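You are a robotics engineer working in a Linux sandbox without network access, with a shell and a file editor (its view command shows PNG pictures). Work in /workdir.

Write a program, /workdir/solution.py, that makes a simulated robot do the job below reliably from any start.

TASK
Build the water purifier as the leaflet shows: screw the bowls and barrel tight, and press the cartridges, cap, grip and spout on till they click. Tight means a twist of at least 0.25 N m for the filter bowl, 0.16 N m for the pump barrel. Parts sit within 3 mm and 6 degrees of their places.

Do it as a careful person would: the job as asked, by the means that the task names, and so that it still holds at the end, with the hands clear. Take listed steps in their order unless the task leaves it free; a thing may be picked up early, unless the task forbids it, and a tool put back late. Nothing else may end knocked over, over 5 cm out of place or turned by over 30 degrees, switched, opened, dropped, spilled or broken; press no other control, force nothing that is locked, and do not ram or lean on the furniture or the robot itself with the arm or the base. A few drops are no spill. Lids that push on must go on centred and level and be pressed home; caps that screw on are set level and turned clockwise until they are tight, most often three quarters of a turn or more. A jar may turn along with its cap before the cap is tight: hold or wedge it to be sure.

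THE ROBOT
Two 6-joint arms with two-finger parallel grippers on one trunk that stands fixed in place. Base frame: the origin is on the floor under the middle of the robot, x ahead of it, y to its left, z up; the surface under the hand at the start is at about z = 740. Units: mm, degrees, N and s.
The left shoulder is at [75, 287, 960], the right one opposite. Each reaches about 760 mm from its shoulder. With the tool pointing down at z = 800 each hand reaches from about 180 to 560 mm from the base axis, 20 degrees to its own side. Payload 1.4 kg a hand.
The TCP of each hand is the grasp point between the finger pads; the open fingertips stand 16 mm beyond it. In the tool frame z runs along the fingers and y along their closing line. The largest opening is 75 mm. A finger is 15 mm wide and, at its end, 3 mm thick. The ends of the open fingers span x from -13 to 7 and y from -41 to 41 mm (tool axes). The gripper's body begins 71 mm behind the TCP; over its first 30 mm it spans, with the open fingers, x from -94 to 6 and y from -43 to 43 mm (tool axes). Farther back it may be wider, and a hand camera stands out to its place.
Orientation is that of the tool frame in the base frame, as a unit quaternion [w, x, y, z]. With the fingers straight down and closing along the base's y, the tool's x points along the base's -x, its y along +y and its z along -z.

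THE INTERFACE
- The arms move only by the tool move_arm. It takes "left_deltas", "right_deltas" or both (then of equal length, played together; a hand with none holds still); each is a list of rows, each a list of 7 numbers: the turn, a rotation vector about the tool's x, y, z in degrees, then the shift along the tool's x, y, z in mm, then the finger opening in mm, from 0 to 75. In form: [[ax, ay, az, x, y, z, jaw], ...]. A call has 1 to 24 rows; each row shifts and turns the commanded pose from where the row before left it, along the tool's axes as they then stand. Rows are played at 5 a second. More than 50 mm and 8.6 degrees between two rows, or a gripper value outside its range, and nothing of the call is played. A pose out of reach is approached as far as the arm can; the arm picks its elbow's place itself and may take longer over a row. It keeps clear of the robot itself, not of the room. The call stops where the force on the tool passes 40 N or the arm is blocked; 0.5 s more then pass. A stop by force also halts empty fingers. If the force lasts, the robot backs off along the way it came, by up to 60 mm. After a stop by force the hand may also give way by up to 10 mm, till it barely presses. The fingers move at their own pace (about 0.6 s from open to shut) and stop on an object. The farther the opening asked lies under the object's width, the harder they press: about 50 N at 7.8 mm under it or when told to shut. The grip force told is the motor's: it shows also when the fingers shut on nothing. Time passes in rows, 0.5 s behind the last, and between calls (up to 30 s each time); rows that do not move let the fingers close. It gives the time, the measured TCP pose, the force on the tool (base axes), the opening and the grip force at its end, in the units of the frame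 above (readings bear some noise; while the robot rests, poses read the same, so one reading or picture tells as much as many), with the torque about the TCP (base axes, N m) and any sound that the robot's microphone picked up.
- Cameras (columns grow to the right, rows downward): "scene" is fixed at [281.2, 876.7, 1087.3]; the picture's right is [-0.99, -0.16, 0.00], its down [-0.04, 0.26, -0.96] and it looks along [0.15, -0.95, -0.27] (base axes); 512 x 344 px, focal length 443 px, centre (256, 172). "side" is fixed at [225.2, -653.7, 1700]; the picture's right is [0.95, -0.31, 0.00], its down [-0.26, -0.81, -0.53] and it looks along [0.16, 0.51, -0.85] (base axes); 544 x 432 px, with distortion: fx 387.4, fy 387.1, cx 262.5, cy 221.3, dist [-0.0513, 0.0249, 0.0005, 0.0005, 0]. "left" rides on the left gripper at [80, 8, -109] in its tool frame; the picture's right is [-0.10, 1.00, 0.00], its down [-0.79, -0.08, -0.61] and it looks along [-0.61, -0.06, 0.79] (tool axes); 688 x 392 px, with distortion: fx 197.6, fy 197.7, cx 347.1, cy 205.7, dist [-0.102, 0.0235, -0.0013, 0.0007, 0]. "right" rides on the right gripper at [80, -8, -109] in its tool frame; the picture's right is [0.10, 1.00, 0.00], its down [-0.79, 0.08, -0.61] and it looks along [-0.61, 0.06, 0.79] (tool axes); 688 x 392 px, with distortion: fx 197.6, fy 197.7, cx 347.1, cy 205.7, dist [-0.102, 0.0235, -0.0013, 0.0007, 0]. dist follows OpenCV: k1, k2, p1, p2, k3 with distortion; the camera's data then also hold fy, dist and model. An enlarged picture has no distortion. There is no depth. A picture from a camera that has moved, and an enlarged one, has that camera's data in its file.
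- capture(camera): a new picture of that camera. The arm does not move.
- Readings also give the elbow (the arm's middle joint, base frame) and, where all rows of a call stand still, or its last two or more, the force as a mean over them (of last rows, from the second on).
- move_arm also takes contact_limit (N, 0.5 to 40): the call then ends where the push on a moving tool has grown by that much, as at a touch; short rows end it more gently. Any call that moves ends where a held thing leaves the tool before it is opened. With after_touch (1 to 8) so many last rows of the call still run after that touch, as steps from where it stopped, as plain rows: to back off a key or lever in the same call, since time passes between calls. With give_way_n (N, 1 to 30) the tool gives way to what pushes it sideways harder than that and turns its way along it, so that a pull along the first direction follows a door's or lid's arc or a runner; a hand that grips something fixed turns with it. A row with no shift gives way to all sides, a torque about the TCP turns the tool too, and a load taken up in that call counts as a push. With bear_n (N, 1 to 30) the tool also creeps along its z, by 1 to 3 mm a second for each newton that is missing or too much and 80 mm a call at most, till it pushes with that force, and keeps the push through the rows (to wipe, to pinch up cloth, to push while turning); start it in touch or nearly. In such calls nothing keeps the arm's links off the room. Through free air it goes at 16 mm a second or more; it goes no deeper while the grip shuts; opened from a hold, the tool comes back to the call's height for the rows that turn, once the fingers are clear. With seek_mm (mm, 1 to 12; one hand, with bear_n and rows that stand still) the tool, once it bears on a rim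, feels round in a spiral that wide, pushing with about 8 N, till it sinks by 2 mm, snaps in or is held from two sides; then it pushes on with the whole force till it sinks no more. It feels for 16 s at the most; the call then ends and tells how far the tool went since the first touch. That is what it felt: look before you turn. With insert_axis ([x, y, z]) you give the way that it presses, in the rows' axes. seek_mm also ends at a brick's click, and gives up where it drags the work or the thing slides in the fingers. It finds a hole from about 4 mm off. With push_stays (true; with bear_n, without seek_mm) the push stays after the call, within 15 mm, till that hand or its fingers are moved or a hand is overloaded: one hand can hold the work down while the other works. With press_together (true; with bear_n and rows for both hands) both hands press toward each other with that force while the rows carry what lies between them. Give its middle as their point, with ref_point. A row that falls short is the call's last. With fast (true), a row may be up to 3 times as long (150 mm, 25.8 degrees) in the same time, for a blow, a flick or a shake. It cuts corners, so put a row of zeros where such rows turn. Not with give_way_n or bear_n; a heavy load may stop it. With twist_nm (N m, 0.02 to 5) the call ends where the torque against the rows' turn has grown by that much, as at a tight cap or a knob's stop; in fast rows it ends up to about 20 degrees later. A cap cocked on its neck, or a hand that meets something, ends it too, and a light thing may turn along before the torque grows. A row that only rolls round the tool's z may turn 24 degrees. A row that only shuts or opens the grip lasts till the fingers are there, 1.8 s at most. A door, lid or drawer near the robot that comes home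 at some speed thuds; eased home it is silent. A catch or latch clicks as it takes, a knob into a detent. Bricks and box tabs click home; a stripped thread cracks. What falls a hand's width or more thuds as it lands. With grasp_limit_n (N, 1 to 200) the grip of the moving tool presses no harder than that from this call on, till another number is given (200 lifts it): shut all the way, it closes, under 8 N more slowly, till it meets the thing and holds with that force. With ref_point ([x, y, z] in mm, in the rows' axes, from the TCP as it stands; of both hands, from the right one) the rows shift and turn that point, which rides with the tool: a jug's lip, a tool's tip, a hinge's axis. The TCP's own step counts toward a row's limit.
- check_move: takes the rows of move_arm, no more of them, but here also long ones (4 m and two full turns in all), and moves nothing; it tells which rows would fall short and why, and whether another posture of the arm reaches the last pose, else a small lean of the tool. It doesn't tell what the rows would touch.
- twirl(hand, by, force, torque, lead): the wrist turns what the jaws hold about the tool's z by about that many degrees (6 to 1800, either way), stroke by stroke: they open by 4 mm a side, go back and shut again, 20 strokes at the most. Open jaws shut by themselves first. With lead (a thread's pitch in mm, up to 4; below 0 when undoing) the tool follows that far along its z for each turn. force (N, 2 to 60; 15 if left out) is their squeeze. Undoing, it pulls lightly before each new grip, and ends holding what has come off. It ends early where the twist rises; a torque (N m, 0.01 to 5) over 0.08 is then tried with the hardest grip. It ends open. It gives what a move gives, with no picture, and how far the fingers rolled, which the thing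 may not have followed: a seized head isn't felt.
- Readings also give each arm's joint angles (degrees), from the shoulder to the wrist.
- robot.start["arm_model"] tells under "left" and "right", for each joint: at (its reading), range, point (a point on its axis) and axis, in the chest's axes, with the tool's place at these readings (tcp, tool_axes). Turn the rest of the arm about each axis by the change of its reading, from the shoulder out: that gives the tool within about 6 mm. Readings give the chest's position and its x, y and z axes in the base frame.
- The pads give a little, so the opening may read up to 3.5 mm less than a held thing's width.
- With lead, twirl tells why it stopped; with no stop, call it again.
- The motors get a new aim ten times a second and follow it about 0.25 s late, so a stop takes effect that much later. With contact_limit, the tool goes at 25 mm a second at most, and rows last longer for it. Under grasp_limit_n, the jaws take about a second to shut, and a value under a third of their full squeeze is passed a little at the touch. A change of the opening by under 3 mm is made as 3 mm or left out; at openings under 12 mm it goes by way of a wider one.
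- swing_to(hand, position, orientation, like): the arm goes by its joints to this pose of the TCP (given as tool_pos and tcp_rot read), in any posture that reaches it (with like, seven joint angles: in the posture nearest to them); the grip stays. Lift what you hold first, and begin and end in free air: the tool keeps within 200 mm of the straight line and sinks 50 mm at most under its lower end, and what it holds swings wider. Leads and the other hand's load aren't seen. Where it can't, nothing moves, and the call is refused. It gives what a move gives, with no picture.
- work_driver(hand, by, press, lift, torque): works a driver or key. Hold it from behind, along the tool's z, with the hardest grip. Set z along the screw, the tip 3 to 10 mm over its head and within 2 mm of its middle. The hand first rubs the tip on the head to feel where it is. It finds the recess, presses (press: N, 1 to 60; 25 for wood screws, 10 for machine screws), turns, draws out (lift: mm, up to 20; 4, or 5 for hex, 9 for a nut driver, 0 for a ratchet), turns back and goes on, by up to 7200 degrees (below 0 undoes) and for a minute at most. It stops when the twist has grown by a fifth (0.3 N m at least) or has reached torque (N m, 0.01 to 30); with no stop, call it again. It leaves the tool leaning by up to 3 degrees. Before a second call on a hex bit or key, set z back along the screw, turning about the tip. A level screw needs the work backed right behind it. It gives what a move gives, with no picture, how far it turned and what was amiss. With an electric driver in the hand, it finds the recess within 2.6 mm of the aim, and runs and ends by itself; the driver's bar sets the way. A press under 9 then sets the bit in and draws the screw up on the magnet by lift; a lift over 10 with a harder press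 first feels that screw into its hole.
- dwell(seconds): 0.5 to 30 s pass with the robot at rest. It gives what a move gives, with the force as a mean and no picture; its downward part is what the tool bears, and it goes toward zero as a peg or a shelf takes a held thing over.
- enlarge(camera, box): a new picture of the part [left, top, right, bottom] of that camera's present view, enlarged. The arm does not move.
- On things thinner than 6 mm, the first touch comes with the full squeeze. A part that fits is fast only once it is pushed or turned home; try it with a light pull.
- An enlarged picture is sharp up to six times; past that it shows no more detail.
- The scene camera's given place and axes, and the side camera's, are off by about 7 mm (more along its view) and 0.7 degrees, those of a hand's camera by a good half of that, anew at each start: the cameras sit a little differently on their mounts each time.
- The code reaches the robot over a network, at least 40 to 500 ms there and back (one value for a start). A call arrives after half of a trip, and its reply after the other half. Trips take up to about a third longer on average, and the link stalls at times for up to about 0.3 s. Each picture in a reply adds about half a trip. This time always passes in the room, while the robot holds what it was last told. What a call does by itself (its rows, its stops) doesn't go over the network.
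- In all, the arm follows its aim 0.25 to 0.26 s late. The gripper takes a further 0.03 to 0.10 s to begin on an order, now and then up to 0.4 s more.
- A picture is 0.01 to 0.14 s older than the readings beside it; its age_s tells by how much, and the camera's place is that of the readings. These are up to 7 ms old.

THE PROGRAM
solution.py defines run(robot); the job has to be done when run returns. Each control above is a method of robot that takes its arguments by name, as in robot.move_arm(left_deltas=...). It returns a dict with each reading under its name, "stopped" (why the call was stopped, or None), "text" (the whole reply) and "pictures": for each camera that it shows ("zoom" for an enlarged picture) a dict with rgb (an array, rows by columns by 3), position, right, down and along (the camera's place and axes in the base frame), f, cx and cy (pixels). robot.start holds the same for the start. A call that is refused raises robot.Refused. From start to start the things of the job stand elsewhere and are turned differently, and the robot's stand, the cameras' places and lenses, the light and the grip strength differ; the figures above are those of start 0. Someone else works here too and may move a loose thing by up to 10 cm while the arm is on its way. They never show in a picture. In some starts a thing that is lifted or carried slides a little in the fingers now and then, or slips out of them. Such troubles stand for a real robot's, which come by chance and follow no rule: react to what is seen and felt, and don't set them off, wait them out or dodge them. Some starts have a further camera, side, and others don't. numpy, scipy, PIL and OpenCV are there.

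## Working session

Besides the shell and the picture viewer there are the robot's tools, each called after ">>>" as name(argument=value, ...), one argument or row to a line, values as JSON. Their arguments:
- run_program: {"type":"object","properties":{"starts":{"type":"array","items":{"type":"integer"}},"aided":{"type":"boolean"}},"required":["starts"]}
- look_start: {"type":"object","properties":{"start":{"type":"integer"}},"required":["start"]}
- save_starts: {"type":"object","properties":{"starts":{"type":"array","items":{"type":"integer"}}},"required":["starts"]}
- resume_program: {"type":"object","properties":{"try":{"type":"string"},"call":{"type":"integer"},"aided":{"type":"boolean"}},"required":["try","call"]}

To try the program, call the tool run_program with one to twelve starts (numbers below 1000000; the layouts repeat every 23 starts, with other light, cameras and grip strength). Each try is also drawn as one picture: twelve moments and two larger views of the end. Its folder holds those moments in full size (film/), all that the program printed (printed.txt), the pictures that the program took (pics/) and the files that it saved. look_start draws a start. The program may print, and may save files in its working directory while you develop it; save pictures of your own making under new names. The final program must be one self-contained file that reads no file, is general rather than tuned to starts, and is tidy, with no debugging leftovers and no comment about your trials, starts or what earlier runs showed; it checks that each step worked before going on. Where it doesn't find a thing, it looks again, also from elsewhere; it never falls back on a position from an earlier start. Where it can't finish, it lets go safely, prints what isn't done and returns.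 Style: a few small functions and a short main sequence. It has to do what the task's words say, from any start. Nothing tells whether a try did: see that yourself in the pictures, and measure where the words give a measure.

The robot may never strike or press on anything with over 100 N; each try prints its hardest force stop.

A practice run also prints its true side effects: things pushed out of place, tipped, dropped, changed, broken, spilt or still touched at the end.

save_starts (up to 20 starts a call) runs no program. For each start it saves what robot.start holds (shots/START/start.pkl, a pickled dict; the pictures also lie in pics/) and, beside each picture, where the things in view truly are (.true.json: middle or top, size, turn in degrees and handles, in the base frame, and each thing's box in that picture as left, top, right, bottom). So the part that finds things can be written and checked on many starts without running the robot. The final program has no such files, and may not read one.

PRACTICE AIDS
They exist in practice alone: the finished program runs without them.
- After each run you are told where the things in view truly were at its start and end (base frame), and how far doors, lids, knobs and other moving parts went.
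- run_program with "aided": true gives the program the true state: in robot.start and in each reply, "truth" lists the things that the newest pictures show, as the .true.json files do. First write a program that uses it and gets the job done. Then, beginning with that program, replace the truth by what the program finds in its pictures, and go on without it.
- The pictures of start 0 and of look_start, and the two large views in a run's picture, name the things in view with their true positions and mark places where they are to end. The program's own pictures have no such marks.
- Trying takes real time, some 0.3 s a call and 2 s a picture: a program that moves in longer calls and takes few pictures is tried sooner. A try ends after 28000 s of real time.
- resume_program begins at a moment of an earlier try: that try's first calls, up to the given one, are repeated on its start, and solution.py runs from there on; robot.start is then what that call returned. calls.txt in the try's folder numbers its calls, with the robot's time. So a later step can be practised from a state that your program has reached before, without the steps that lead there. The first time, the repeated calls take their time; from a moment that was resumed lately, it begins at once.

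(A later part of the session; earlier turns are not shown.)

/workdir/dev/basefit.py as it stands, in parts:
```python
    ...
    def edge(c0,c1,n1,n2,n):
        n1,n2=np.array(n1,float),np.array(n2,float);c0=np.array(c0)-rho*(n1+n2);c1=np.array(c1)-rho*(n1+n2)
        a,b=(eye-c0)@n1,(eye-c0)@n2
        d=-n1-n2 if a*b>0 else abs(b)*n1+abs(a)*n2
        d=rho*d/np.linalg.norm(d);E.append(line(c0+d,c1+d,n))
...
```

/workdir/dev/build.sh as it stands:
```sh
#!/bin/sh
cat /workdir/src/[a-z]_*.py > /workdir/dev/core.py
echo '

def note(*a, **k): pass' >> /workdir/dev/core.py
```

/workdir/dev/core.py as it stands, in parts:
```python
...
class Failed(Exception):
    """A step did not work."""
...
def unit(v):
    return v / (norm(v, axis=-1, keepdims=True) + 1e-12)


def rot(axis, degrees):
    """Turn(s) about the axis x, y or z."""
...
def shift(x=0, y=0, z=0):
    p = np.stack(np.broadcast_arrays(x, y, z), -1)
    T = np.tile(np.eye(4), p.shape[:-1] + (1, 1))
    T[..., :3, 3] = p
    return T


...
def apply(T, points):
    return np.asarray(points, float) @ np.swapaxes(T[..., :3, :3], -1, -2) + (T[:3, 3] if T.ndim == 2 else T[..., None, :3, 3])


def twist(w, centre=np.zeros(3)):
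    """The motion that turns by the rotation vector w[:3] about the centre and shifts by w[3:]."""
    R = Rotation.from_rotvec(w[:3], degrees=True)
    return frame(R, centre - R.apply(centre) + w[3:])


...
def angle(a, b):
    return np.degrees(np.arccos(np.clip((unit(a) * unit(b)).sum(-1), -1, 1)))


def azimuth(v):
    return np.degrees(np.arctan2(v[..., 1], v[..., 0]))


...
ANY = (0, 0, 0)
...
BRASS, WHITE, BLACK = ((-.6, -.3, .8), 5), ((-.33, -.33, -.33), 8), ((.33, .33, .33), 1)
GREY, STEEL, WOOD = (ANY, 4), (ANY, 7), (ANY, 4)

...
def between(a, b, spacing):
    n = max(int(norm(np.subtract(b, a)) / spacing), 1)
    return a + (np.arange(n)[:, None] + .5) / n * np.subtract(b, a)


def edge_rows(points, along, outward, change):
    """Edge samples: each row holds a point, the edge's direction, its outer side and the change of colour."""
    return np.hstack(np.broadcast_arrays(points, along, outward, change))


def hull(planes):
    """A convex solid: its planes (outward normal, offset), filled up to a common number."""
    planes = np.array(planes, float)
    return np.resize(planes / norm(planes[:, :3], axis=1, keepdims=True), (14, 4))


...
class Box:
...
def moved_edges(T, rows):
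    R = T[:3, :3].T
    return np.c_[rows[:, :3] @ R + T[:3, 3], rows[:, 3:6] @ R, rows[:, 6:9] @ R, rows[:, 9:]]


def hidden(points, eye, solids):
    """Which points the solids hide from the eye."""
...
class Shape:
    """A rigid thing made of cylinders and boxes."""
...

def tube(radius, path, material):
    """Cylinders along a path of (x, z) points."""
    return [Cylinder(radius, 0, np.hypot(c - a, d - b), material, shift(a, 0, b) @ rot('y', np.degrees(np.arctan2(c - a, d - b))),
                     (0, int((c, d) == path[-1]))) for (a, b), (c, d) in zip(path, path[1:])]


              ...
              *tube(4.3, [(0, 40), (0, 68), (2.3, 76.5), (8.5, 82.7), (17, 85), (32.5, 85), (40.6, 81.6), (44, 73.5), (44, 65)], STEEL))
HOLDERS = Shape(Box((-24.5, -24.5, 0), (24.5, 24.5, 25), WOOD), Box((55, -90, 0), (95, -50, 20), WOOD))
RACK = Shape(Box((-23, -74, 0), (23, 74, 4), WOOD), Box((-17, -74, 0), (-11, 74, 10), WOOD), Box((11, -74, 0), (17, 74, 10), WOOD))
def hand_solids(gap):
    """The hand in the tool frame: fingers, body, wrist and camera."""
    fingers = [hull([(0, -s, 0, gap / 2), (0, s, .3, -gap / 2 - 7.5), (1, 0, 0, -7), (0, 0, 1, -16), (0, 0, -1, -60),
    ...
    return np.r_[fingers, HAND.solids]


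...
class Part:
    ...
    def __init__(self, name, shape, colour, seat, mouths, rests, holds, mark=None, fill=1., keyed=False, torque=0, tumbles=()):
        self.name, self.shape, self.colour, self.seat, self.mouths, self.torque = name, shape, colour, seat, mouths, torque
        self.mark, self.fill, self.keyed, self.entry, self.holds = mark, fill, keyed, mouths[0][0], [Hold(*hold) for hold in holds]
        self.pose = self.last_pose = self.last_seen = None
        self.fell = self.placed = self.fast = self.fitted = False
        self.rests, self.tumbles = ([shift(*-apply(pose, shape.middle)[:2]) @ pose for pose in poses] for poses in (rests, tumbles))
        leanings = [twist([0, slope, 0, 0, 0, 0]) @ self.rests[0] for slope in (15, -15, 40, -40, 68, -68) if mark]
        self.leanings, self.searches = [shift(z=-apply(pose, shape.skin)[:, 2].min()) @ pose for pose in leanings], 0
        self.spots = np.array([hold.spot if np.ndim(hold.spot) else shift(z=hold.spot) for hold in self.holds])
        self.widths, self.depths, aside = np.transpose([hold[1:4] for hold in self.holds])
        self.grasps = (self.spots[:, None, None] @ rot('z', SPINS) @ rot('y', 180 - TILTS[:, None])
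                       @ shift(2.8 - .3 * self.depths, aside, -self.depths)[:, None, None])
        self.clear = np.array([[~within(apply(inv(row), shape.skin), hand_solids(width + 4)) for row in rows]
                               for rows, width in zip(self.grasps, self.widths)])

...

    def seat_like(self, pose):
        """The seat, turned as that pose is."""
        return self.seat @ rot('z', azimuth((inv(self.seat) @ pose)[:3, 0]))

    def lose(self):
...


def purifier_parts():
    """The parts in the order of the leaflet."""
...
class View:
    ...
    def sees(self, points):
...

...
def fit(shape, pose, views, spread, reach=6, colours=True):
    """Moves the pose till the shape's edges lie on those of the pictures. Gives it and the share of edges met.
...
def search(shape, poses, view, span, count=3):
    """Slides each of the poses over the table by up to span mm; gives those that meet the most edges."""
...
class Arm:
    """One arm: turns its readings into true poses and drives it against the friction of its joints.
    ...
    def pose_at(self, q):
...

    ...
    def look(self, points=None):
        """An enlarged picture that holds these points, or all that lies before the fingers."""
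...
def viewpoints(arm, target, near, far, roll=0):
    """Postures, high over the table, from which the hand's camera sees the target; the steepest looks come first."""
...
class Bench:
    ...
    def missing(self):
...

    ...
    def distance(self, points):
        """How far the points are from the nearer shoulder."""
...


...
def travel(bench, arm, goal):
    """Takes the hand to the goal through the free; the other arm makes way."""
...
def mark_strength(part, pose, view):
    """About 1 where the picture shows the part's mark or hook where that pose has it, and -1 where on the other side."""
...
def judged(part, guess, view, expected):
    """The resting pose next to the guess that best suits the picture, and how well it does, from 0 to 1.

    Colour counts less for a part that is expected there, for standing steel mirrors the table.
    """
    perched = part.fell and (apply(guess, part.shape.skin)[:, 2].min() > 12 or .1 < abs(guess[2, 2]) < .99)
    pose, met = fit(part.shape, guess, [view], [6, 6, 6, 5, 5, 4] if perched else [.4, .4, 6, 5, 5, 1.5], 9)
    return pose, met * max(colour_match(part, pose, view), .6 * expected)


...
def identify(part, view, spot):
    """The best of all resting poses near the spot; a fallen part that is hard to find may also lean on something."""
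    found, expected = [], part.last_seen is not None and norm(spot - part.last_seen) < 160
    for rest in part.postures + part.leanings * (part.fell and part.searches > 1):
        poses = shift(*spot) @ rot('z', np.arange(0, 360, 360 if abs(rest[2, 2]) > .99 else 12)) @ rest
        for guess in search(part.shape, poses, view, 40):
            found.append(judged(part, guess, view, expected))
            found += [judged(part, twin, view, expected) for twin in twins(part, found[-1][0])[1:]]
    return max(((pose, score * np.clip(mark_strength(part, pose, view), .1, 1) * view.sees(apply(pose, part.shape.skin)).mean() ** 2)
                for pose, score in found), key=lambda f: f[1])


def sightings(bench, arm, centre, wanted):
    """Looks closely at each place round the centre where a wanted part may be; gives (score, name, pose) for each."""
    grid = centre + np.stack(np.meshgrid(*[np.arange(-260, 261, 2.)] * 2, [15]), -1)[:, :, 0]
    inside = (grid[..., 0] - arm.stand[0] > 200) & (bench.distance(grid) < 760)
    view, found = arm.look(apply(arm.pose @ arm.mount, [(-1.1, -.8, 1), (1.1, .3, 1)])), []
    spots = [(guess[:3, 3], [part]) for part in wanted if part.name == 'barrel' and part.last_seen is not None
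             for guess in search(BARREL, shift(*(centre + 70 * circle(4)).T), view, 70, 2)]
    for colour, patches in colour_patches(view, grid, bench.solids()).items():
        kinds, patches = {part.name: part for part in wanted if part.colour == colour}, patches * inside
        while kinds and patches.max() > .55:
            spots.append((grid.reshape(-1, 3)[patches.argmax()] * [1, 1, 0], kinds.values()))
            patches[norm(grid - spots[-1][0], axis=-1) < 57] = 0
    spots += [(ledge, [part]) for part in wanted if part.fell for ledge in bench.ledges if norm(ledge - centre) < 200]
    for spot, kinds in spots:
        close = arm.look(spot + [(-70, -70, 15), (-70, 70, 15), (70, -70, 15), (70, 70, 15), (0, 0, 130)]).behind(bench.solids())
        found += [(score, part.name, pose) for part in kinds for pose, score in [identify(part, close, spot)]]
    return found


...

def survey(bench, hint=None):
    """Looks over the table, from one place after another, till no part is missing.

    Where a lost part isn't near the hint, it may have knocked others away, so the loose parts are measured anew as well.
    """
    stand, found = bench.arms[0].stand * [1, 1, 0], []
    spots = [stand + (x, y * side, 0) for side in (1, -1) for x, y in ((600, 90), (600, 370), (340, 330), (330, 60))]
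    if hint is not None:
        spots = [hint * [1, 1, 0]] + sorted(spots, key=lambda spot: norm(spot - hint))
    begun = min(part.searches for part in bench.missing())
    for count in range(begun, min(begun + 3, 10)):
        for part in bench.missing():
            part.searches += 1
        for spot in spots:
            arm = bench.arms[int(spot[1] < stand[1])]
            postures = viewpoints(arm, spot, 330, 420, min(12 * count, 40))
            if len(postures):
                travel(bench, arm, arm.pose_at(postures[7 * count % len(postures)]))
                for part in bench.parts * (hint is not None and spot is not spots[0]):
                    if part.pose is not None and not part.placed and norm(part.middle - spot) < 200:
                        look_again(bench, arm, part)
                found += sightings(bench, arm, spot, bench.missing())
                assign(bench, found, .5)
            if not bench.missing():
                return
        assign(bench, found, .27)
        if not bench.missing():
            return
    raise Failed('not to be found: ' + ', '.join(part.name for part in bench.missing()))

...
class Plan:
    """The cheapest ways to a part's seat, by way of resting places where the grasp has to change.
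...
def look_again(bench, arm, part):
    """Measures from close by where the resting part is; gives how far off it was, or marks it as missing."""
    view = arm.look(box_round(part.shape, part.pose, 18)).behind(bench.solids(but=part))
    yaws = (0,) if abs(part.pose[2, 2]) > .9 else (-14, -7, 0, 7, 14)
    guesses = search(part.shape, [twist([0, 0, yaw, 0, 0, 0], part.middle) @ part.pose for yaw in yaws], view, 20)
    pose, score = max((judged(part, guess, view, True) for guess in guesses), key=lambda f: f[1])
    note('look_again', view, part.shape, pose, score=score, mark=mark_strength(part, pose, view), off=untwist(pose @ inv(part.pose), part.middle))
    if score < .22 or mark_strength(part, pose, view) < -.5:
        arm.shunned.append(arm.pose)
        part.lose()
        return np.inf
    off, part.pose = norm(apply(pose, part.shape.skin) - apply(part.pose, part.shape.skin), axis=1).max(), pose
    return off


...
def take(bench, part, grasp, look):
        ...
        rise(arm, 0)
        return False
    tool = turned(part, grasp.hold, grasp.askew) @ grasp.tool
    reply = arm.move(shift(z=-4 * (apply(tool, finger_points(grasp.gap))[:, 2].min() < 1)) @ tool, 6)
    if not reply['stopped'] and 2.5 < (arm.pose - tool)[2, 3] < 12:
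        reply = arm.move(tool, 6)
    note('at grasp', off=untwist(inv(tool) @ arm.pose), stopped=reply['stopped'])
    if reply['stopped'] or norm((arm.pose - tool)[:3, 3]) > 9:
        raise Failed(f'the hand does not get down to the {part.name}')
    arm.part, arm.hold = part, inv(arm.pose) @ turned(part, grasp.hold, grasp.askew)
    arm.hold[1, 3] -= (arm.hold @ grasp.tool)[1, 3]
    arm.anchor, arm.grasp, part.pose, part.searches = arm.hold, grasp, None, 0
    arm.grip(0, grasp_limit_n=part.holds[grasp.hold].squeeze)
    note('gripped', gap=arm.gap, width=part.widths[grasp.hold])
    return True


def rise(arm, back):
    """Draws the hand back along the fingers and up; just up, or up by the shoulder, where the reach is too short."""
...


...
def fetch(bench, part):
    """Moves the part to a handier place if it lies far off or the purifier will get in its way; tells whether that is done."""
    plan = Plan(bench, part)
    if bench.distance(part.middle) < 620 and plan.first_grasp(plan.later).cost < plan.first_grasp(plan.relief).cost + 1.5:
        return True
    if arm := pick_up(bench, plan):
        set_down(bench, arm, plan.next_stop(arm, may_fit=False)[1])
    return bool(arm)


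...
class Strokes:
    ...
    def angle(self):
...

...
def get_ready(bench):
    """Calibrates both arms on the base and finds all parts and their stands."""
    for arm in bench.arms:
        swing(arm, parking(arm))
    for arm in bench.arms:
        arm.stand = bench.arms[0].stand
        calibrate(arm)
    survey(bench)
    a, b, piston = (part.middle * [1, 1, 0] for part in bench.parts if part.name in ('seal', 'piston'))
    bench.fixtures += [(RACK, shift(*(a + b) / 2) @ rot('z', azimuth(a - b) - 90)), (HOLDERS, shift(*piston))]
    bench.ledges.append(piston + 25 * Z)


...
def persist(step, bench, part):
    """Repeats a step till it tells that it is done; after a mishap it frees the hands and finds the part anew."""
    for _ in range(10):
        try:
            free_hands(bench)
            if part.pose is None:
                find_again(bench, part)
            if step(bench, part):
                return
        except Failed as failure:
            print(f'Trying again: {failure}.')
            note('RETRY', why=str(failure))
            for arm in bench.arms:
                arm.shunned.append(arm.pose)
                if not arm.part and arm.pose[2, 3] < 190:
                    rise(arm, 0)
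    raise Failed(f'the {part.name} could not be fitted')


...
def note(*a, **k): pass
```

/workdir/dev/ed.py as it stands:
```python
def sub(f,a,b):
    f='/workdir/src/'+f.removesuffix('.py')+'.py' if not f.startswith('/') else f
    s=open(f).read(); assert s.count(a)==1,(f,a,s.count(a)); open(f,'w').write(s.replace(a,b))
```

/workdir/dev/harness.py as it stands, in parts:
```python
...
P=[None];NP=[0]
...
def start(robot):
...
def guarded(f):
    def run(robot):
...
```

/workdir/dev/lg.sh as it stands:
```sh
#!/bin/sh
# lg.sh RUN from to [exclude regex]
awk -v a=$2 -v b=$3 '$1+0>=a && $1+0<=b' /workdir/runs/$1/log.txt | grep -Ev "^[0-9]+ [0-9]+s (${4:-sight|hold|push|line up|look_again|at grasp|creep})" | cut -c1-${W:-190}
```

View /workdir/tmp/m1.png

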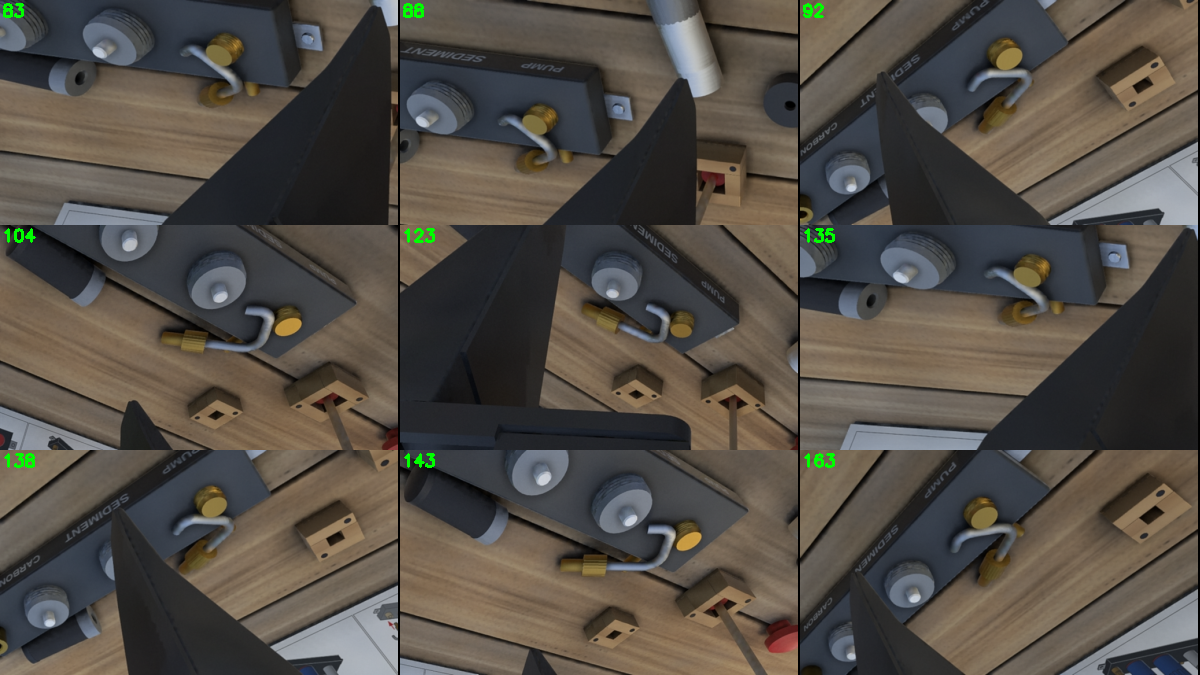

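```bash
cd /workdir; cp -r src tmp/src_056; cd dev; cat > e10.py <<'E'
import ed
ed.sub('b_shapes','''def tube(radius, path, material):''','''class Leaflet(Shape):
    """The leaflet on its stand: a slanting sheet, filled up below in steps. Its origin is the middle of its lower edge."""
    corners = np.array([(0, -210, 3), (0, 210, 3), (140, 210, 265), (140, -210, 265)])

    def __init__(self):
        super().__init__(Box((0, -210, 0), (193, 210, 3), GREY),
                         *(Box((x - 4, -213, 0), (144, 213, 3 + 1.87 * x), GREY) for x in range(7, 141, 7)))
        self.solids = np.array([hull([(-1.87, 0, 1, -3), (1.87, 0, -1, -9), (*Y, -210), (*-Y, -210), (*Z, -265), (*-Z, 0)])])

    def edges(self, pose, eye):
        return moved_edges(pose, np.vstack([edge_rows(between(a, b, 8), unit(b - a), unit(a + b - 2 * self.corners.mean(0)), PAPER[0])
                                            for a, b in zip(self.corners, np.roll(self.corners, 1, 0))]))


def tube(radius, path, material):''')
ed.sub('b_shapes','GREY, STEEL, WOOD = (ANY, 4), (ANY, 7), (ANY, 4)','GREY, STEEL, WOOD, PAPER = (ANY, 4), (ANY, 7), (ANY, 4), ((.4, 0, -.8), 8)')
ed.sub('b_shapes','''HOLDERS = Shape(''','''LEAFLET = Leaflet()
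HOLDERS = Shape(''')
ed.sub('g_find','''def survey(bench, hint=None):
    """Looks over the table, from one place after another, till no part is missing.

    Where a lost part isn't near the hint, it may have knocked others away, so the loose parts are measured anew as well.
    """''','''def find_leaflet(bench):
    """Looks for the leaflet behind the base, so that the arms keep clear of it."""
    target, views = np.array([200, 0, 60]), []
    for choice, arm in itertools.product((0, 9), bench.arms):
        postures = viewpoints(arm, target, 430, 560)
        if len(postures):
            travel(bench, arm, arm.pose_at(postures[choice % len(postures)]))
            views.append(wide_look(arm))
            guesses = search(LEAFLET, shift(*target[:2]) @ rot('z', np.arange(-30, 31, 2)), views[-1], 200, 6)
            pose, met = max((fit(LEAFLET, guess, views[-1:], [.3, .3, 3, 8, 8, .3], 8) for guess in guesses), key=lambda f: f[1])
            note('leaflet', views[-1], LEAFLET, pose, met=met, at=apply(pose, 96.5 * X) - arm.stand, yaw=azimuth(pose[:3, 0]) - 90)
            if met > .5:
                return bench.fixtures.append((LEAFLET, pose))
    print('The leaflet is not to be seen.')


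def check_neighbours(bench, arm, spot):
    """Measures anew the loose parts that are in sight round the spot; those that have gone from their places count as missing."""
    for part in bench.parts:
        if part.pose is not None and not part.placed and norm(part.middle - spot) < 230:
            solids = np.r_[bench.solids(but=part), hand_solids(arm.gap)[:3] @ inv(arm.pose)]
            if hidden(apply(part.pose, part.shape.skin), (arm.pose @ arm.mount)[:3, 3], solids).mean() < .5:
                look_again(bench, arm, part)


def survey(bench, hint=None):
    """Looks over the table till no part is missing; first at the hint, the place where one was lost."""''')
ed.sub('g_find','''                for part in bench.parts * (hint is not None and spot is not spots[0]):
                    if part.pose is not None and not part.placed and norm(part.middle - spot) < 200:
                        look_again(bench, arm, part)
''','''                if hint is not None:
                    check_neighbours(bench, arm, spot)
''')
ed.sub('g_find','''def sightings(bench''','''def wide_look(arm):
    return arm.look(apply(arm.pose @ arm.mount, [(-1.1, -.8, 1), (1.1, .3, 1)]))


def sightings(bench''')
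ed.sub('g_find','view, found = arm.look(apply(arm.pose @ arm.mount, [(-1.1, -.8, 1), (1.1, .3, 1)])), []','view, found = wide_look(arm), []')
ed.sub('g_find','''    perched = part.fell and (apply(guess, part.shape.skin)[:, 2].min() > 12 or .1 < abs(guess[2, 2]) < .99)
    pose, met = fit(part.shape, guess, [view], [6, 6, 6, 5, 5, 4] if perched else''','''    pose, met = fit(part.shape, guess, [view], [6, 6, 6, 5, 5, 4] if part.propped(guess) else''')
ed.sub('g_find','''    """The best of all resting poses near the spot; a fallen part that is hard to find may also lean on something."""''',
'''    """The best of all resting poses near the spot; the spout, or a part that is hard to find, may also lean on something."""''')
ed.sub('g_find','part.leanings * (part.fell and part.searches > 1)','part.leanings * (part.keyed or part.searches > 1)')
ed.sub('g_find','''    return max(((pose, score * np.clip(mark_strength(part, pose, view), .1, 1) * view.sees(apply(pose, part.shape.skin)).mean() ** 2)
                for pose, score in found), key=lambda f: f[1])''','''    return max(((pose, score * np.clip(mark_strength(part, pose, view), .1, 1) * view.sees(apply(pose, part.shape.skin)).mean() ** 2
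                 * (.8 if part.propped(pose) else 1)) for pose, score in found), key=lambda f: f[1])''')
ed.sub('c_parts','''        leanings = [twist([0, slope, 0, 0, 0, 0]) @ self.rests[0] for slope in (15, -15, 40, -40, 68, -68) if mark]
''','''        leans = [(slope, 0) for slope in (15, -15, 40, -40, 68, -68) if mark] + [(-17, 0), (-17, 30), (0, 25), (0, 50)] * keyed
        leanings = [rot('y', slope) @ rest @ rot('z', -raised * np.sign(rest[1, 0]) * -1) for rest in self.rests[:1 + keyed] for slope, raised in leans]
'''.replace('-raised * np.sign(rest[1, 0]) * -1','raised * np.sign(rest[1, 0])'))
ed.sub('c_parts','''    def seat_like(self, pose):''','''    def propped(self, pose):
        """Whether it can't rest at that pose by itself."""
        axes = slice(0 if self.keyed else 2, 3)
        slopes = [angle(T[:3, axes].T, Z) for T in (pose, *self.postures)]
        return abs(slopes[1:] - slopes[0]).max(1).min() > 5 or apply(pose, self.shape.skin)[:, 2].min() > 13

    def seat_like(self, pose):''')
ed.sub('k_main','''    survey(bench)
    a, b,''','''    find_leaflet(bench)
    survey(bench)
    a, b,''')
ed.sub('k_main','"""Calibrates both arms on the base and finds all parts and their stands."""','"""Calibrates both arms on the base and finds the leaflet, all parts and their stands."""')
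ed.sub('k_main','''                if not arm.part and arm.pose[2, 3] < 190:
                    rise(arm, 0)''','''                if not arm.part and arm.pose[2, 3] < 190:
                    with contextlib.suppress(Failed):
                        rise(arm, 0)''')
ed.sub('i_hands','''        raise Failed(f'the hand does not get down''','''        part.lose()
        raise Failed(f'the hand does not get down''')
ed.sub('i_hands','''    """Moves the part to a handier place if it lies far off or the purifier will get in its way; tells whether that is done."""
    plan = Plan(bench, part)
    if bench.distance(part.middle) < 620 and plan''','''    """Moves the part to a handier place if it leans, lies far off or will be hemmed in by the purifier; tells whether that is done."""
    plan, handy = Plan(bench, part), bench.distance(part.middle) < 620 and not part.propped(part.pose)
    if handy and plan''')
E
python3 e10.py; sh build.sh; python3 - <<'E'
from core import *
p=purifier_parts()[-1]
for T in p.rests+p.leanings: print(np.round(apply(T,[(0,0,0),(0,0,70),(44,0,70)])[:,2]),p.propped(T))
for p in purifier_parts(): print(p.name,[p.propped(T) for T in p.rests+p.leanings])
E
cat > ../solution.py <<'E'
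import sys; sys.path.insert(0,'/workdir/dev')
from harness import *
_send=Arm.send
def send(a,aims,**o):
    try: return _send(a,aims,**o)
    except Failed as f:
        note('SEND',why=str(f),aim=a.aim,q=a.q,lead=a.lead,aims=np.array(aims)[:3],text=repr(P[0].last['text'][:300]));raise
Arm.send=send
def f(robot):
    B=start(robot);core.get_ready(B)
    for p in B.parts: note('found',n=p.name,at=p.middle-B.arms[0].stand,tilt=angle(p.pose[:3,2],Z),propped=p.propped(p.pose))
    for p in B.parts: core.persist(core.fetch,B,p)
    note('END')
run=guarded(f)
E
```

```text
[10. 10.  5.] False
[10. 10.  5.] False
[ 6. 26. 21.] True
[ 5. 26. 42.] True
[10. 10. 23.] True
[10. 10. 40.] True
[ 6. 26. 21.] True
[ 5. 26. 42.] True
[10. 10. 23.] True
[10. 10. 40.] True
seal [np.False_, np.False_]
seal [np.False_, np.False_]
sediment cartridge [np.False_, np.False_, np.True_, np.True_, np.True_, np.True_, np.True_, np.True_]
carbon cartridge [np.False_, np.False_, np.True_, np.True_, np.True_, np.True_, np.True_, np.True_]
bowl [np.False_, np.False_, np.True_, np.True_, np.True_, np.True_, np.True_, np.True_]
bowl [np.False_, np.False_, np.True_, np.True_, np.True_, np.True_, np.True_, np.True_]
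barrel [np.False_, np.False_, np.True_, np.True_, np.True_, np.True_, np.True_, np.True_]
piston [np.False_, np.False_, np.False_]
cap [np.False_]
grip [np.False_]
spout [np.False_, np.False_, np.True_, np.True_, np.True_, np.True_, np.True_, np.True_, np.True_, np.True_]
```

>>> run_program(
  starts=[84,16,21,15],
)

```text
start 84: the program ran to its end; ended at 723 s after 304 calls; force stops 0; side effects: none; picture: runs/058_start84/film.png
truly, at the start (base frame, mm): bowl seal middle [450.0, -338.0, 752.0], turned -90.0 degrees; bowl seal middle [450.0, -422.0, 752.0], turned -90.0 degrees; pump piston middle [560.0, 160.0, 806.0], turned -90.0 degrees; sediment cartridge middle [729.0, -469.0, 756.0], turned -116.0 degrees; carbon cartridge middle [590.0, -502.0, 756.0], turned -4.0 degrees; filter bowl middle [523.0, -313.0, 767.0], turned 91.0 degrees; filter bowl middle [455.0, -528.0, 767.0], turned 160.0 degrees; pump barrel middle [399.0, 99.0, 756.0], turned -177.0 degrees; barrel cap middle [665.0, 170.0, 747.0], turned -145.0 degrees; pump grip middle [465.0, 180.0, 755.0], turned -36.0 degrees; purifier spout middle [427.0, -145.0, 747.0], turned 0.0 degrees; leaflet middle [739.0, -150.0, 873.0], turned -102.0 degrees
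truly, at the end (base frame, mm): bowl seal middle [450.0, -338.0, 752.0], turned -90.0 degrees; bowl seal middle [450.0, -422.0, 752.0], turned -90.0 degrees; pump piston middle [560.0, 160.0, 806.0], turned -90.0 degrees; sediment cartridge middle [407.0, -42.0, 757.0], turned 138.0 degrees; carbon cartridge middle [586.0, -507.0, 756.0], turned -94.0 degrees; filter bowl middle [523.0, -313.0, 767.0], turned 91.0 degrees; filter bowl middle [455.0, -528.0, 767.0], turned 160.0 degrees; pump barrel middle [399.0, 99.0, 756.0], turned -177.0 degrees; barrel cap middle [665.0, 170.0, 747.0], turned -145.0 degrees; pump grip middle [465.0, 180.0, 755.0], turned -36.0 degrees; purifier spout middle [427.0, -145.0, 747.0], turned 0.0 degrees; leaflet middle [739.0, -150.0, 873.0], turned -102.0 degrees
Trying again: the hand does not get down to the sediment cartridge.

start 16: the program ran to its end; ended at 232 s after 116 calls; force stops 0; side effects: none; picture: runs/058_start16/film.png
truly, at the start (base frame, mm): bowl seal middle [450.0, -338.0, 752.0], turned -90.0 degrees; bowl seal middle [450.0, -422.0, 752.0], turned -90.0 degrees; pump piston middle [560.0, 160.0, 806.0], turned -90.0 degrees; sediment cartridge middle [712.0, -348.0, 756.0], turned 88.0 degrees; carbon cartridge middle [381.0, -228.0, 756.0], turned 138.0 degrees; filter bowl middle [611.0, -214.0, 767.0], turned 162.0 degrees; filter bowl middle [555.0, -375.0, 767.0], turned 134.0 degrees; pump barrel middle [561.0, 110.0, 756.0], turned -1.0 degrees; barrel cap middle [397.0, -14.0, 747.0], turned 17.0 degrees; pump grip middle [269.0, 192.0, 755.0], turned -89.0 degrees; purifier spout middle [473.0, 164.0, 747.0], turned 91.0 degrees
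truly, at the end (base frame, mm): bowl seal middle [450.0, -338.0, 752.0], turned -90.0 degrees; bowl seal middle [450.0, -422.0, 752.0], turned -90.0 degrees; pump piston middle [560.0, 160.0, 806.0], turned -90.0 degrees; sediment cartridge middle [302.0, -221.0, 757.0], turned -152.0 degrees; carbon cartridge middle [381.0, -228.0, 756.0], turned 138.0 degrees; filter bowl middle [611.0, -214.0, 767.0], turned 162.0 degrees; filter bowl middle [555.0, -375.0, 767.0], turned 134.0 degrees; pump barrel middle [561.0, 110.0, 756.0], turned -1.0 degrees; barrel cap middle [397.0, -14.0, 747.0], turned 17.0 degrees; pump grip middle [269.0, 192.0, 755.0], turned -89.0 degrees; purifier spout middle [473.0, 164.0, 747.0], turned 91.0 degrees

start 21: the program ran to its end; ended at 755 s after 296 calls; force stops 0; side effects: none; picture: runs/058_start21/film.png
truly, at the start (base frame, mm): bowl seal middle [450.0, -238.0, 752.0], turned -90.0 degrees; bowl seal middle [450.0, -322.0, 752.0], turned -90.0 degrees; pump piston middle [560.0, 260.0, 806.0], turned -90.0 degrees; sediment cartridge middle [330.0, -160.0, 756.0], turned 0.0 degrees; carbon cartridge middle [569.0, -66.0, 756.0], turned -98.0 degrees; filter bowl middle [676.0, -229.0, 767.0], turned 157.0 degrees; filter bowl middle [587.0, -339.0, 767.0], turned 5.0 degrees; pump barrel middle [421.0, 240.0, 756.0], turned 16.0 degrees; barrel cap middle [478.0, 322.0, 747.0], turned -70.0 degrees; pump grip middle [567.0, 411.0, 755.0], turned -110.0 degrees; purifier spout middle [551.0, 91.0, 761.0], turned -140.0 degrees
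truly, at the end (base frame, mm): bowl seal middle [450.0, -238.0, 752.0], turned -90.0 degrees; bowl seal middle [450.0, -322.0, 752.0], turned -90.0 degrees; pump piston middle [560.0, 260.0, 806.0], turned -90.0 degrees; sediment cartridge middle [330.0, -160.0, 756.0], turned 0.0 degrees; carbon cartridge middle [564.0, -108.0, 756.0], turned 179.0 degrees; filter bowl middle [351.0, -399.0, 767.0], turned 3.0 degrees; filter bowl middle [587.0, -339.0, 767.0], turned 5.0 degrees; pump barrel middle [421.0, 240.0, 756.0], turned 16.0 degrees; barrel cap middle [478.0, 322.0, 747.0], turned -70.0 degrees; pump grip middle [567.0, 411.0, 755.0], turned -110.0 degrees; purifier spout middle [338.0, 90.0, 747.0], turned -117.0 degrees

start 15: the program ran to its end; ended at 236 s after 107 calls; force stops 0; side effects: none; picture: runs/058_start15/film.png
truly, at the start (base frame, mm): bowl seal middle [450.0, -338.0, 752.0], turned -90.0 degrees; bowl seal middle [450.0, -422.0, 752.0], turned -90.0 degrees; pump piston middle [560.0, 160.0, 806.0], turned -90.0 degrees; sediment cartridge middle [729.0, -469.0, 756.0], turned -116.0 degrees; carbon cartridge middle [590.0, -502.0, 756.0], turned -4.0 degrees; filter bowl middle [523.0, -312.0, 767.0], turned 91.0 degrees; filter bowl middle [455.0, -528.0, 767.0], turned 160.0 degrees; pump barrel middle [399.0, 99.0, 756.0], turned -177.0 degrees; barrel cap middle [665.0, 170.0, 747.0], turned -145.0 degrees; pump grip middle [465.0, 180.0, 755.0], turned -36.0 degrees; purifier spout middle [427.0, -145.0, 747.0], turned 0.0 degrees
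truly, at the end (base frame, mm): bowl seal middle [450.0, -338.0, 752.0], turned -90.0 degrees; bowl seal middle [450.0, -422.0, 752.0], turned -90.0 degrees; pump piston middle [560.0, 160.0, 806.0], turned -90.0 degrees; sediment cartridge middle [328.0, -142.0, 757.0], turned 30.0 degrees; carbon cartridge middle [590.0, -502.0, 756.0], turned -4.0 degrees; filter bowl middle [523.0, -312.0, 767.0], turned 91.0 degrees; filter bowl middle [455.0, -528.0, 767.0], turned 160.0 degrees; pump barrel middle [399.0, 99.0, 756.0], turned -177.0 degrees; barrel cap middle [665.0, 170.0, 747.0], turned -145.0 degrees; pump grip middle [465.0, 180.0, 755.0], turned -36.0 degrees; purifier spout middle [427.0, -145.0, 747.0], turned 0.0 degrees; leaflet middle [739.0, -149.0, 873.0], turned -102.0 degrees
```

```bash
cd /workdir; grep -h leaflet runs/058*/log.txt; for s in 84 21; do echo == $s; W=150 sh dev/lg.sh 058_start$s 60 3000 'sight|hold|push|line up|creep|stroke|found.*False|leaflet'; done;  echo == 16; W=150 sh dev/lg.sh 058_start16 60 3000 'sight|hold|push|found'
```

```text
45 114s leaflet #1 met=0.74 at=[735.4 -147.8 739.4] yaw=-102.28
45 105s leaflet #1 met=0.86 at=[864.1 -27.8 739.5] yaw=-91.17
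44 115s leaflet #1 met=0.78 at=[872.9 74.9 739.9] yaw=-88.89
44 110s leaflet #1 met=0.86 at=[731.7 -148.9 740.0] yaw=-102.23
== 84
102 222s checkpoint ready 
102 222s rake cost=9.77 arm=right q=[-14.2 83.6 38.8 7.5 -17.1 -91.2] tip=[27.0 4.7 1.1] tilt=55.00 way=50.00
105 242s look_again #2 score=0.64 mark=1.04 off=[-0.1 0.1 0.2 -1.3 2.0 5.5]
105 242s grasp part=sediment cartridge cost=25.45 arm=right hold=1 askew=0 gap=39.50 tilt=-75.00
107 247s look_again #3 score=0.57 mark=0.74 off=[-0.2 0.1 -0.2 -1.3 -2.2 0.9]
110 250s look_again #4 score=0.52 mark=1.40 off=[-0.1 0.1 0.1 2.6 1.5 -2.7]
112 254s at grasp off=[1.7 0.1 -0.2 -0.3 -9.5 -0.3] stopped=None
112 254s RETRY why=the hand does not get down to the sediment cartridge
115 261s look_again #5 score=0.44 mark=1.61 off=[0.0 0.1 -0.1 1.4 -0.6 1.1]
121 261s rake cost=11.60 arm=right q=[-12.8 90.3 35.8 -7.6 -8.2 -92.9] tip=[25.8 -0.1 0.8] tilt=65.00 way=50.00
124 295s look_again #6 score=0.53 mark=1.32 off=[-0.2 0.1 -0.6 -1.7 1.5 3.4]
129 309s look_again #7 score=0.45 mark=1.65 off=[0.0 0.0 0.1 -0.1 0.8 0.0]
133 309s rake cost=10.84 arm=right q=[-12.9 80.5 57.2 -19.2 -8.1 -92.9] tip=[25.2 -0.1 0.9] tilt=65.00 way=50.00
135 332s look_again #8 score=0.50 mark=1.33 off=[0.0 -0.0 -0.4 -1.5 -1.2 1.9]
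141 348s look_again #9 score=0.43 mark=1.63 off=[-0.0 -0.2 -0.2 -3.5 -1.1 2.0]
145 348s rake cost=5.27 arm=right q=[-15.5 74.5 50.0 3.8 -1.0 0.5] tip=[27.5 -7.5 -0.7] tilt=55.00 way=50.00
147 369s look_again #10 score=0.48 mark=1.19 off=[-0.0 0.0 -0.9 4.1 2.4 -2.8]
147 369s rake cost=5.54 arm=right q=[-15.2 76.1 47.4 4.8 -1.0 0.5] tip=[27.6 -7.4 -0.7] tilt=55.00 way=50.00
149 374s look_again #11 score=0.51 mark=1.17 off=[0.2 -0.1 -0.0 -0.1 0.6 1.1]
154 386s look_again #12 score=0.39 mark=1.54 off=[0.0 0.2 1.2 -1.7 -4.1 -1.6]
158 395s look_again #13 score=0.92 mark=1 off=[-0.0 0.0 0.0 4.7 -0.0 0.8]
159 395s look_again #14 score=0.94 mark=1 off=[-0.2 -0.0 0.1 4.6 0.0 0.9]
160 395s look_again #15 score=0.38 mark=1.51 off=[-0.0 0.1 0.3 0.2 1.9 -1.7]
161 395s look_again #16 score=0.86 mark=2.33 off=[-0.1 0.0 0.2 0.0 2.0 -0.9]
162 395s look_again #17 score=0.87 mark=1.53 off=[-0.0 -0.0 0.4 0.5 2.4 0.3]
167 410s look_again #18 score=0.92 mark=1 off=[-0.1 0.0 0.0 -1.9 -1.2 -0.6]
168 410s look_again #19 score=0.90 mark=1 off=[-0.0 0.2 -0.2 -2.0 -1.1 -0.7]
169 410s look_again #20 score=0.81 mark=2.33 off=[0.0 0.0 0.3 -2.5 -1.1 -1.8]
170 410s look_again #21 score=0.82 mark=1.85 off=[0.1 0.2 -0.0 -1.5 -1.7 -1.7]
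171 410s look_again #22 score=0.58 mark=1.00 off=[0.0 0.1 -0.6 -4.3 -5.7 -0.2]
175 421s look_again #23 score=0.14 mark=1.00 off=[-0.0 -0.0 -2.0 6.8 2.7 0.0]
180 434s look_again #24 score=0.42 mark=0.86 off=[-0.0 0.2 0.1 -2.6 0.1 -0.6]
185 452s look_again #25 score=0.50 mark=-0.42 off=[-0.0 0.3 -0.8 2.0 -1.6 0.1]
186 452s look_again #26 score=0.65 mark=1 off=[0.0 0.0 -0.0 1.1 -3.5 -1.7]
187 452s look_again #27 score=0.86 mark=1 off=[0.0 0.0 0.0 -0.1 -5.7 -0.3]
194 475s look_again #28 score=0.43 mark=0.70 off=[-0.0 0.0 0.3 -2.2 0.4 -0.5]
195 475s look_again #29 score=0.83 mark=1 off=[-0.0 0.1 0.1 -1.2 0.4 -0.6]
196 475s look_again #30 score=0.53 mark=1.00 off=[-0.1 -0.1 0.9 -0.9 -0.0 -0.1]
199 482s look_again #31 score=0.66 mark=1 off=[0.1 0.2 -0.1 -1.9 4.9 -1.5]
203 491s look_again #32 score=0.73 mark=1 off=[0.1 0.1 -0.1 -1.6 0.5 -1.6]
206 491s grasp part=sediment cartridge cost=22.66 arm=right hold=1 askew=-22 gap=57.50 tilt=-55.00
209 509s look_again #33 score=0.29 mark=0.20 off=[0.1 -0.0 0.3 0.5 3.2 2.9]
212 513s look_again #34 score=0.21 mark=1.24 off=[0.1 -0.0 0.1 6.0 22.2 0.6]
215 518s look_again #35 score=0.91 mark=1 off=[0.0 0.0 -0.1 2.6 -1.6 0.3]
216 518s look_again #36 score=0.41 mark=1.28 off=[-0.0 -0.2 -0.1 0.0 -2.4 1.0]
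217 518s look_again #37 score=0.62 mark=2.30 off=[0.3 -0.0 -0.5 4.1 -2.6 0.2]
218 518s look_again #38 score=0.82 mark=1.32 off=[0.0 0.1 -0.8 2.6 -1.8 -0.2]
231 568s look_again #39 score=0.85 mark=1 off=[-0.1 -0.1 0.1 1.9 0.8 1.0]
232 568s look_again #40 score=0.89 mark=1 off=[-0.2 -0.2 0.3 -0.6 2.5 0.9]
233 568s look_again #41 score=0.38 mark=1.48 off=[-0.0 0.1 -0.1 0.1 1.5 -0.8]
234 568s look_again #42 score=0.86 mark=2.30 off=[-0.1 0.0 0.3 -1.4 3.5 1.1]
235 568s look_again #43 score=0.84 mark=1.59 off=[-0.1 -0.3 0.6 -1.4 3.1 1.9]
240 583s look_again #44 score=0.91 mark=1 off=[-0.1 0.2 -0.1 -2.4 -0.9 -1.4]
241 583s look_again #45 score=0.91 mark=1 off=[-0.0 0.2 -0.3 -2.3 -0.9 -1.4]
242 583s look_again #46 score=0.72 mark=1.79 off=[-0.1 -0.0 0.6 -3.4 -1.0 -1.1]
243 583s look_again #47 score=0.81 mark=1.87 off=[0.1 0.2 0.0 -1.9 -0.9 -1.5]
244 583s look_again #48 score=0.53 mark=1.00 off=[0.0 0.0 -1.3 -1.4 -4.6 -0.1]
249 599s look_again #49 score=0.58 mark=1.00 off=[-0.1 -0.0 0.4 4.5 3.8 0.8]
254 614s look_again #50 score=0.43 mark=0.93 off=[0.0 -0.1 0.1 2.0 0.3 -0.1]
255 614s look_again #51 score=0.54 mark=1.00 off=[0.2 -0.0 -0.5 -2.2 -0.4 -0.7]
259 623s look_again #52 score=0.53 mark=1.08 off=[0.0 -0.2 -0.3 0.1 -0.4 0.6]
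260 623s look_again #53 score=0.62 mark=1 off=[-0.0 -0.1 0.0 2.5 -5.3 0.2]
261 623s look_again #54 score=0.86 mark=1 off=[-0.1 0.0 0.1 2.9 -1.2 1.5]
269 650s look_again #55 score=0.42 mark=0.69 off=[-0.0 0.1 0.2 -2.0 -1.0 -0.4]
270 650s look_again #56 score=0.83 mark=1 off=[-0.0 -0.0 0.0 -1.6 -0.2 0.0]
271 650s look_again #57 score=0.56 mark=1.00 off=[-0.1 -0.0 1.5 -0.9 -0.4 -0.1]
274 658s look_again #58 score=0.65 mark=1 off=[0.1 0.0 -0.1 -1.1 4.1 -1.1]
281 678s look_again #59 score=0.73 mark=1 off=[0.1 0.0 -0.1 -2.2 0.2 -1.4]
284 678s grasp part=sediment cartridge cost=24.60 arm=right hold=1 askew=0 gap=39.50 tilt=-85.00
287 697s look_again #60 score=0.40 mark=1.24 off=[0.1 -0.0 0.4 -0.8 4.6 2.2]
290 700s look_again #61 score=0.38 mark=1.24 off=[-0.3 0.1 -0.5 -0.5 -4.7 -0.3]
291 703s at grasp off=[-0.1 0.0 -0.2 -0.6 2.7 -0.8] stopped=None
292 704s gripped gap=31.40 width=32.50
302 720s set down off=[-0.1 0.3 0.2 -0.6 0.3 -5.1]
304 723s END 
== 21
100 237s checkpoint ready 
100 237s found n=spout at=[554.8 90.4 763.4] tilt=68.93 propped=True
100 237s rake cost=6.04 arm=right q=[23.7 73.0 41.2 36.1 -17.6 -25.0] tip=[34.1 47.4 -1.2] tilt=35.00 way=50.00
102 263s look_again #2 score=0.57 mark=1.19 off=[0.2 -0.0 -0.4 1.6 -0.4 0.4]
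107 275s look_again #3 score=0.95 mark=1 off=[-0.0 0.0 0.0 4.6 0.3 0.1]
108 275s look_again #4 score=0.85 mark=2.00 off=[0.1 0.1 -0.2 -0.1 -1.9 0.5]
109 275s look_again #5 score=0.50 mark=1.00 off=[4.2 -2.5 1.0 0.6 -2.9 2.4]
116 298s look_again #6 score=0.00 mark=1 off=[-0.0 0.0 0.0 0.0 0.0 -0.0]
117 298s look_again #7 score=0.85 mark=1.88 off=[-0.0 -0.0 0.1 -0.2 -0.2 0.2]
118 298s look_again #8 score=0.50 mark=1.00 off=[-3.4 -1.3 -2.7 0.3 2.1 -2.7]
125 321s look_again #9 score=0.35 mark=1.00 off=[-0.7 -1.7 -2.2 -1.1 2.4 -1.0]
136 361s look_again #10 score=0.50 mark=1.57 off=[-0.0 0.5 0.9 4.6 0.1 -1.1]
143 377s look_again #11 score=0.59 mark=1.18 off=[-0.1 0.2 -0.4 3.3 -2.3 -0.5]
144 377s look_again #12 score=0.45 mark=1.00 off=[-0.8 0.4 -0.8 0.4 -1.5 0.3]
150 395s look_again #13 score=0.92 mark=1 off=[0.0 -0.0 -0.0 3.2 0.7 0.5]
151 395s look_again #14 score=0.86 mark=1 off=[-0.1 0.0 0.0 -1.1 -0.6 -1.0]
152 395s look_again #15 score=0.81 mark=1.58 off=[-0.0 -0.0 0.3 -1.7 2.3 -1.4]
153 395s look_again #16 score=0.77 mark=2.12 off=[0.0 -0.3 -0.3 -0.9 -0.7 -1.3]
159 415s look_again #17 score=0.88 mark=1 off=[-0.0 0.1 0.1 -2.6 -0.5 -0.5]
160 415s look_again #18 score=0.91 mark=1 off=[-0.1 0.3 -0.0 -2.5 -0.4 -1.2]
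161 415s look_again #19 score=0.62 mark=1.56 off=[0.0 0.4 -0.0 -3.9 0.4 -1.5]
166 428s look_again #20 score=0.76 mark=1.69 off=[-0.0 0.1 -0.0 -2.2 2.4 -0.2]
167 428s look_again #21 score=0.51 mark=1 off=[0.1 0.0 -0.0 1.4 -0.2 0.1]
168 428s look_again #22 score=0.85 mark=1 off=[0.0 0.1 -0.0 1.8 -4.5 -1.1]
175 451s look_again #23 score=0.52 mark=1.31 off=[0.0 -0.1 0.1 -1.3 -0.3 -0.1]
176 451s look_again #24 score=0.78 mark=1 off=[0.0 0.1 0.0 -1.0 0.0 -0.7]
178 451s rake cost=6.31 arm=right q=[22.4 72.6 41.0 41.1 -15.1 -25.8] tip=[32.4 42.2 -6.8] tilt=30.00 way=50.00
181 472s look_again #25 score=0.42 mark=1.11 off=[0.1 -0.0 0.5 0.2 4.3 -0.3]
186 485s look_again #26 score=0.91 mark=1 off=[-0.0 -0.1 0.1 3.7 0.3 2.1]
187 485s look_again #27 score=0.85 mark=1.99 off=[0.0 0.1 -0.4 1.4 -1.5 1.0]
188 485s look_again #28 score=0.54 mark=1.00 off=[1.1 0.2 1.2 1.8 3.8 -1.5]
194 504s look_again #29 score=0.96 mark=1 off=[-0.0 0.0 -0.0 0.7 0.1 -0.3]
195 504s look_again #30 score=0.85 mark=1.93 off=[-0.0 -0.1 0.3 0.7 1.2 -0.0]
196 504s look_again #31 score=0.52 mark=1.00 off=[-0.0 0.4 0.9 -1.7 -1.5 0.4]
205 538s look_again #32 score=0.28 mark=1.00 off=[-0.2 0.9 -0.0 -0.2 -2.9 1.3]
215 574s look_again #33 score=0.92 mark=1 off=[0.1 -0.0 -0.0 0.1 1.2 1.0]
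216 574s look_again #34 score=0.50 mark=1.40 off=[0.0 -0.0 -0.0 5.1 0.0 1.2]
221 590s look_again #35 score=0.51 mark=1.66 off=[0.0 0.0 -1.3 -4.2 -5.3 0.3]
222 590s look_again #36 score=0.57 mark=1.22 off=[-0.0 0.1 -0.2 2.3 -2.9 0.0]
223 590s look_again #37 score=0.45 mark=1.00 off=[0.7 -1.2 -1.5 -1.6 -0.7 -0.3]
228 606s look_again #38 score=0.88 mark=1 off=[-0.1 -0.1 0.1 2.7 -1.1 1.1]
229 606s look_again #39 score=0.87 mark=1 off=[-0.0 -0.0 0.0 -1.7 -2.8 -1.4]
230 606s look_again #40 score=0.85 mark=1.95 off=[-0.0 -0.0 -0.0 -1.8 -1.7 -0.9]
231 606s look_again #41 score=0.79 mark=1.94 off=[0.0 -0.2 0.3 0.6 -1.7 -0.1]
237 626s look_again #42 score=0.89 mark=1 off=[-0.0 0.2 -0.0 -1.6 1.0 -0.9]
238 626s look_again #43 score=0.92 mark=1 off=[0.0 0.1 -0.1 -1.4 1.1 -0.5]
239 626s look_again #44 score=0.59 mark=1.43 off=[0.0 0.0 1.1 1.2 6.2 -1.2]
246 648s look_again #45 score=0.66 mark=1.34 off=[-0.0 0.1 0.0 -0.7 5.0 0.8]
247 648s look_again #46 score=0.48 mark=1 off=[-0.0 0.0 0.0 1.2 2.0 0.4]
248 648s look_again #47 score=0.85 mark=1 off=[0.1 0.1 -0.1 0.2 2.2 0.0]
255 671s look_again #48 score=0.51 mark=1.24 off=[0.0 -0.0 0.2 -1.3 -1.9 -0.7]
256 671s look_again #49 score=0.77 mark=1 off=[-0.0 0.1 0.0 -1.5 -1.7 -1.0]
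257 671s grasp part=bowl cost=15.97 arm=right hold=2 askew=0 gap=68 tilt=130.00
260 685s look_again #50 score=0.88 mark=0.92 off=[0.0 0.0 -0.2 2.3 1.1 0.8]
263 688s look_again #51 score=0.81 mark=1.40 off=[-0.1 -0.1 0.2 -0.4 0.6 0.6]
265 692s at grasp off=[-0.1 -0.1 -0.3 0.8 2.2 -0.5] stopped=None
266 694s gripped gap=53.50 width=54
276 710s set down off=[-0.3 -0.6 -0.2 0.8 -0.7 0.4]
278 713s grasp part=spout cost=32.44 arm=left hold=1 askew=0 gap=34.00 tilt=-40.00
281 731s look_again #54 score=0.25 mark=1.00 off=[-2.0 -0.2 2.3 2.3 -1.0 0.8]
284 734s look_again #55 score=0.29 mark=1.00 off=[-0.8 1.0 1.8 0.4 0.2 1.5]
285 737s at grasp off=[0.0 0.0 -0.3 2.0 0.4 -1.9] stopped=None
286 738s gripped gap=18.70 width=20.00
294 751s set down off=[1.3 0.5 0.4 -1.4 10.1 -4.4]
296 755s END 
== 16
95 188s checkpoint ready 
95 188s grasp part=sediment cartridge cost=27.46 arm=right hold=1 askew=0 gap=39.50 tilt=-95.00
98 202s look_again #2 score=0.51 mark=0.70 off=[-0.0 -0.0 -0.4 -2.4 -6.0 -0.4]
101 205s look_again #3 score=0.49 mark=0.97 off=[0.0 -0.0 0.5 -0.1 2.5 -0.2]
102 207s at grasp off=[-0.2 -0.1 -0.1 -1.4 1.0 -0.3] stopped=None
103 208s gripped gap=30.90 width=32.50
114 229s set down off=[-0.2 0.1 -0.2 -0.3 -1.5 0.2]
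116 232s END 
```

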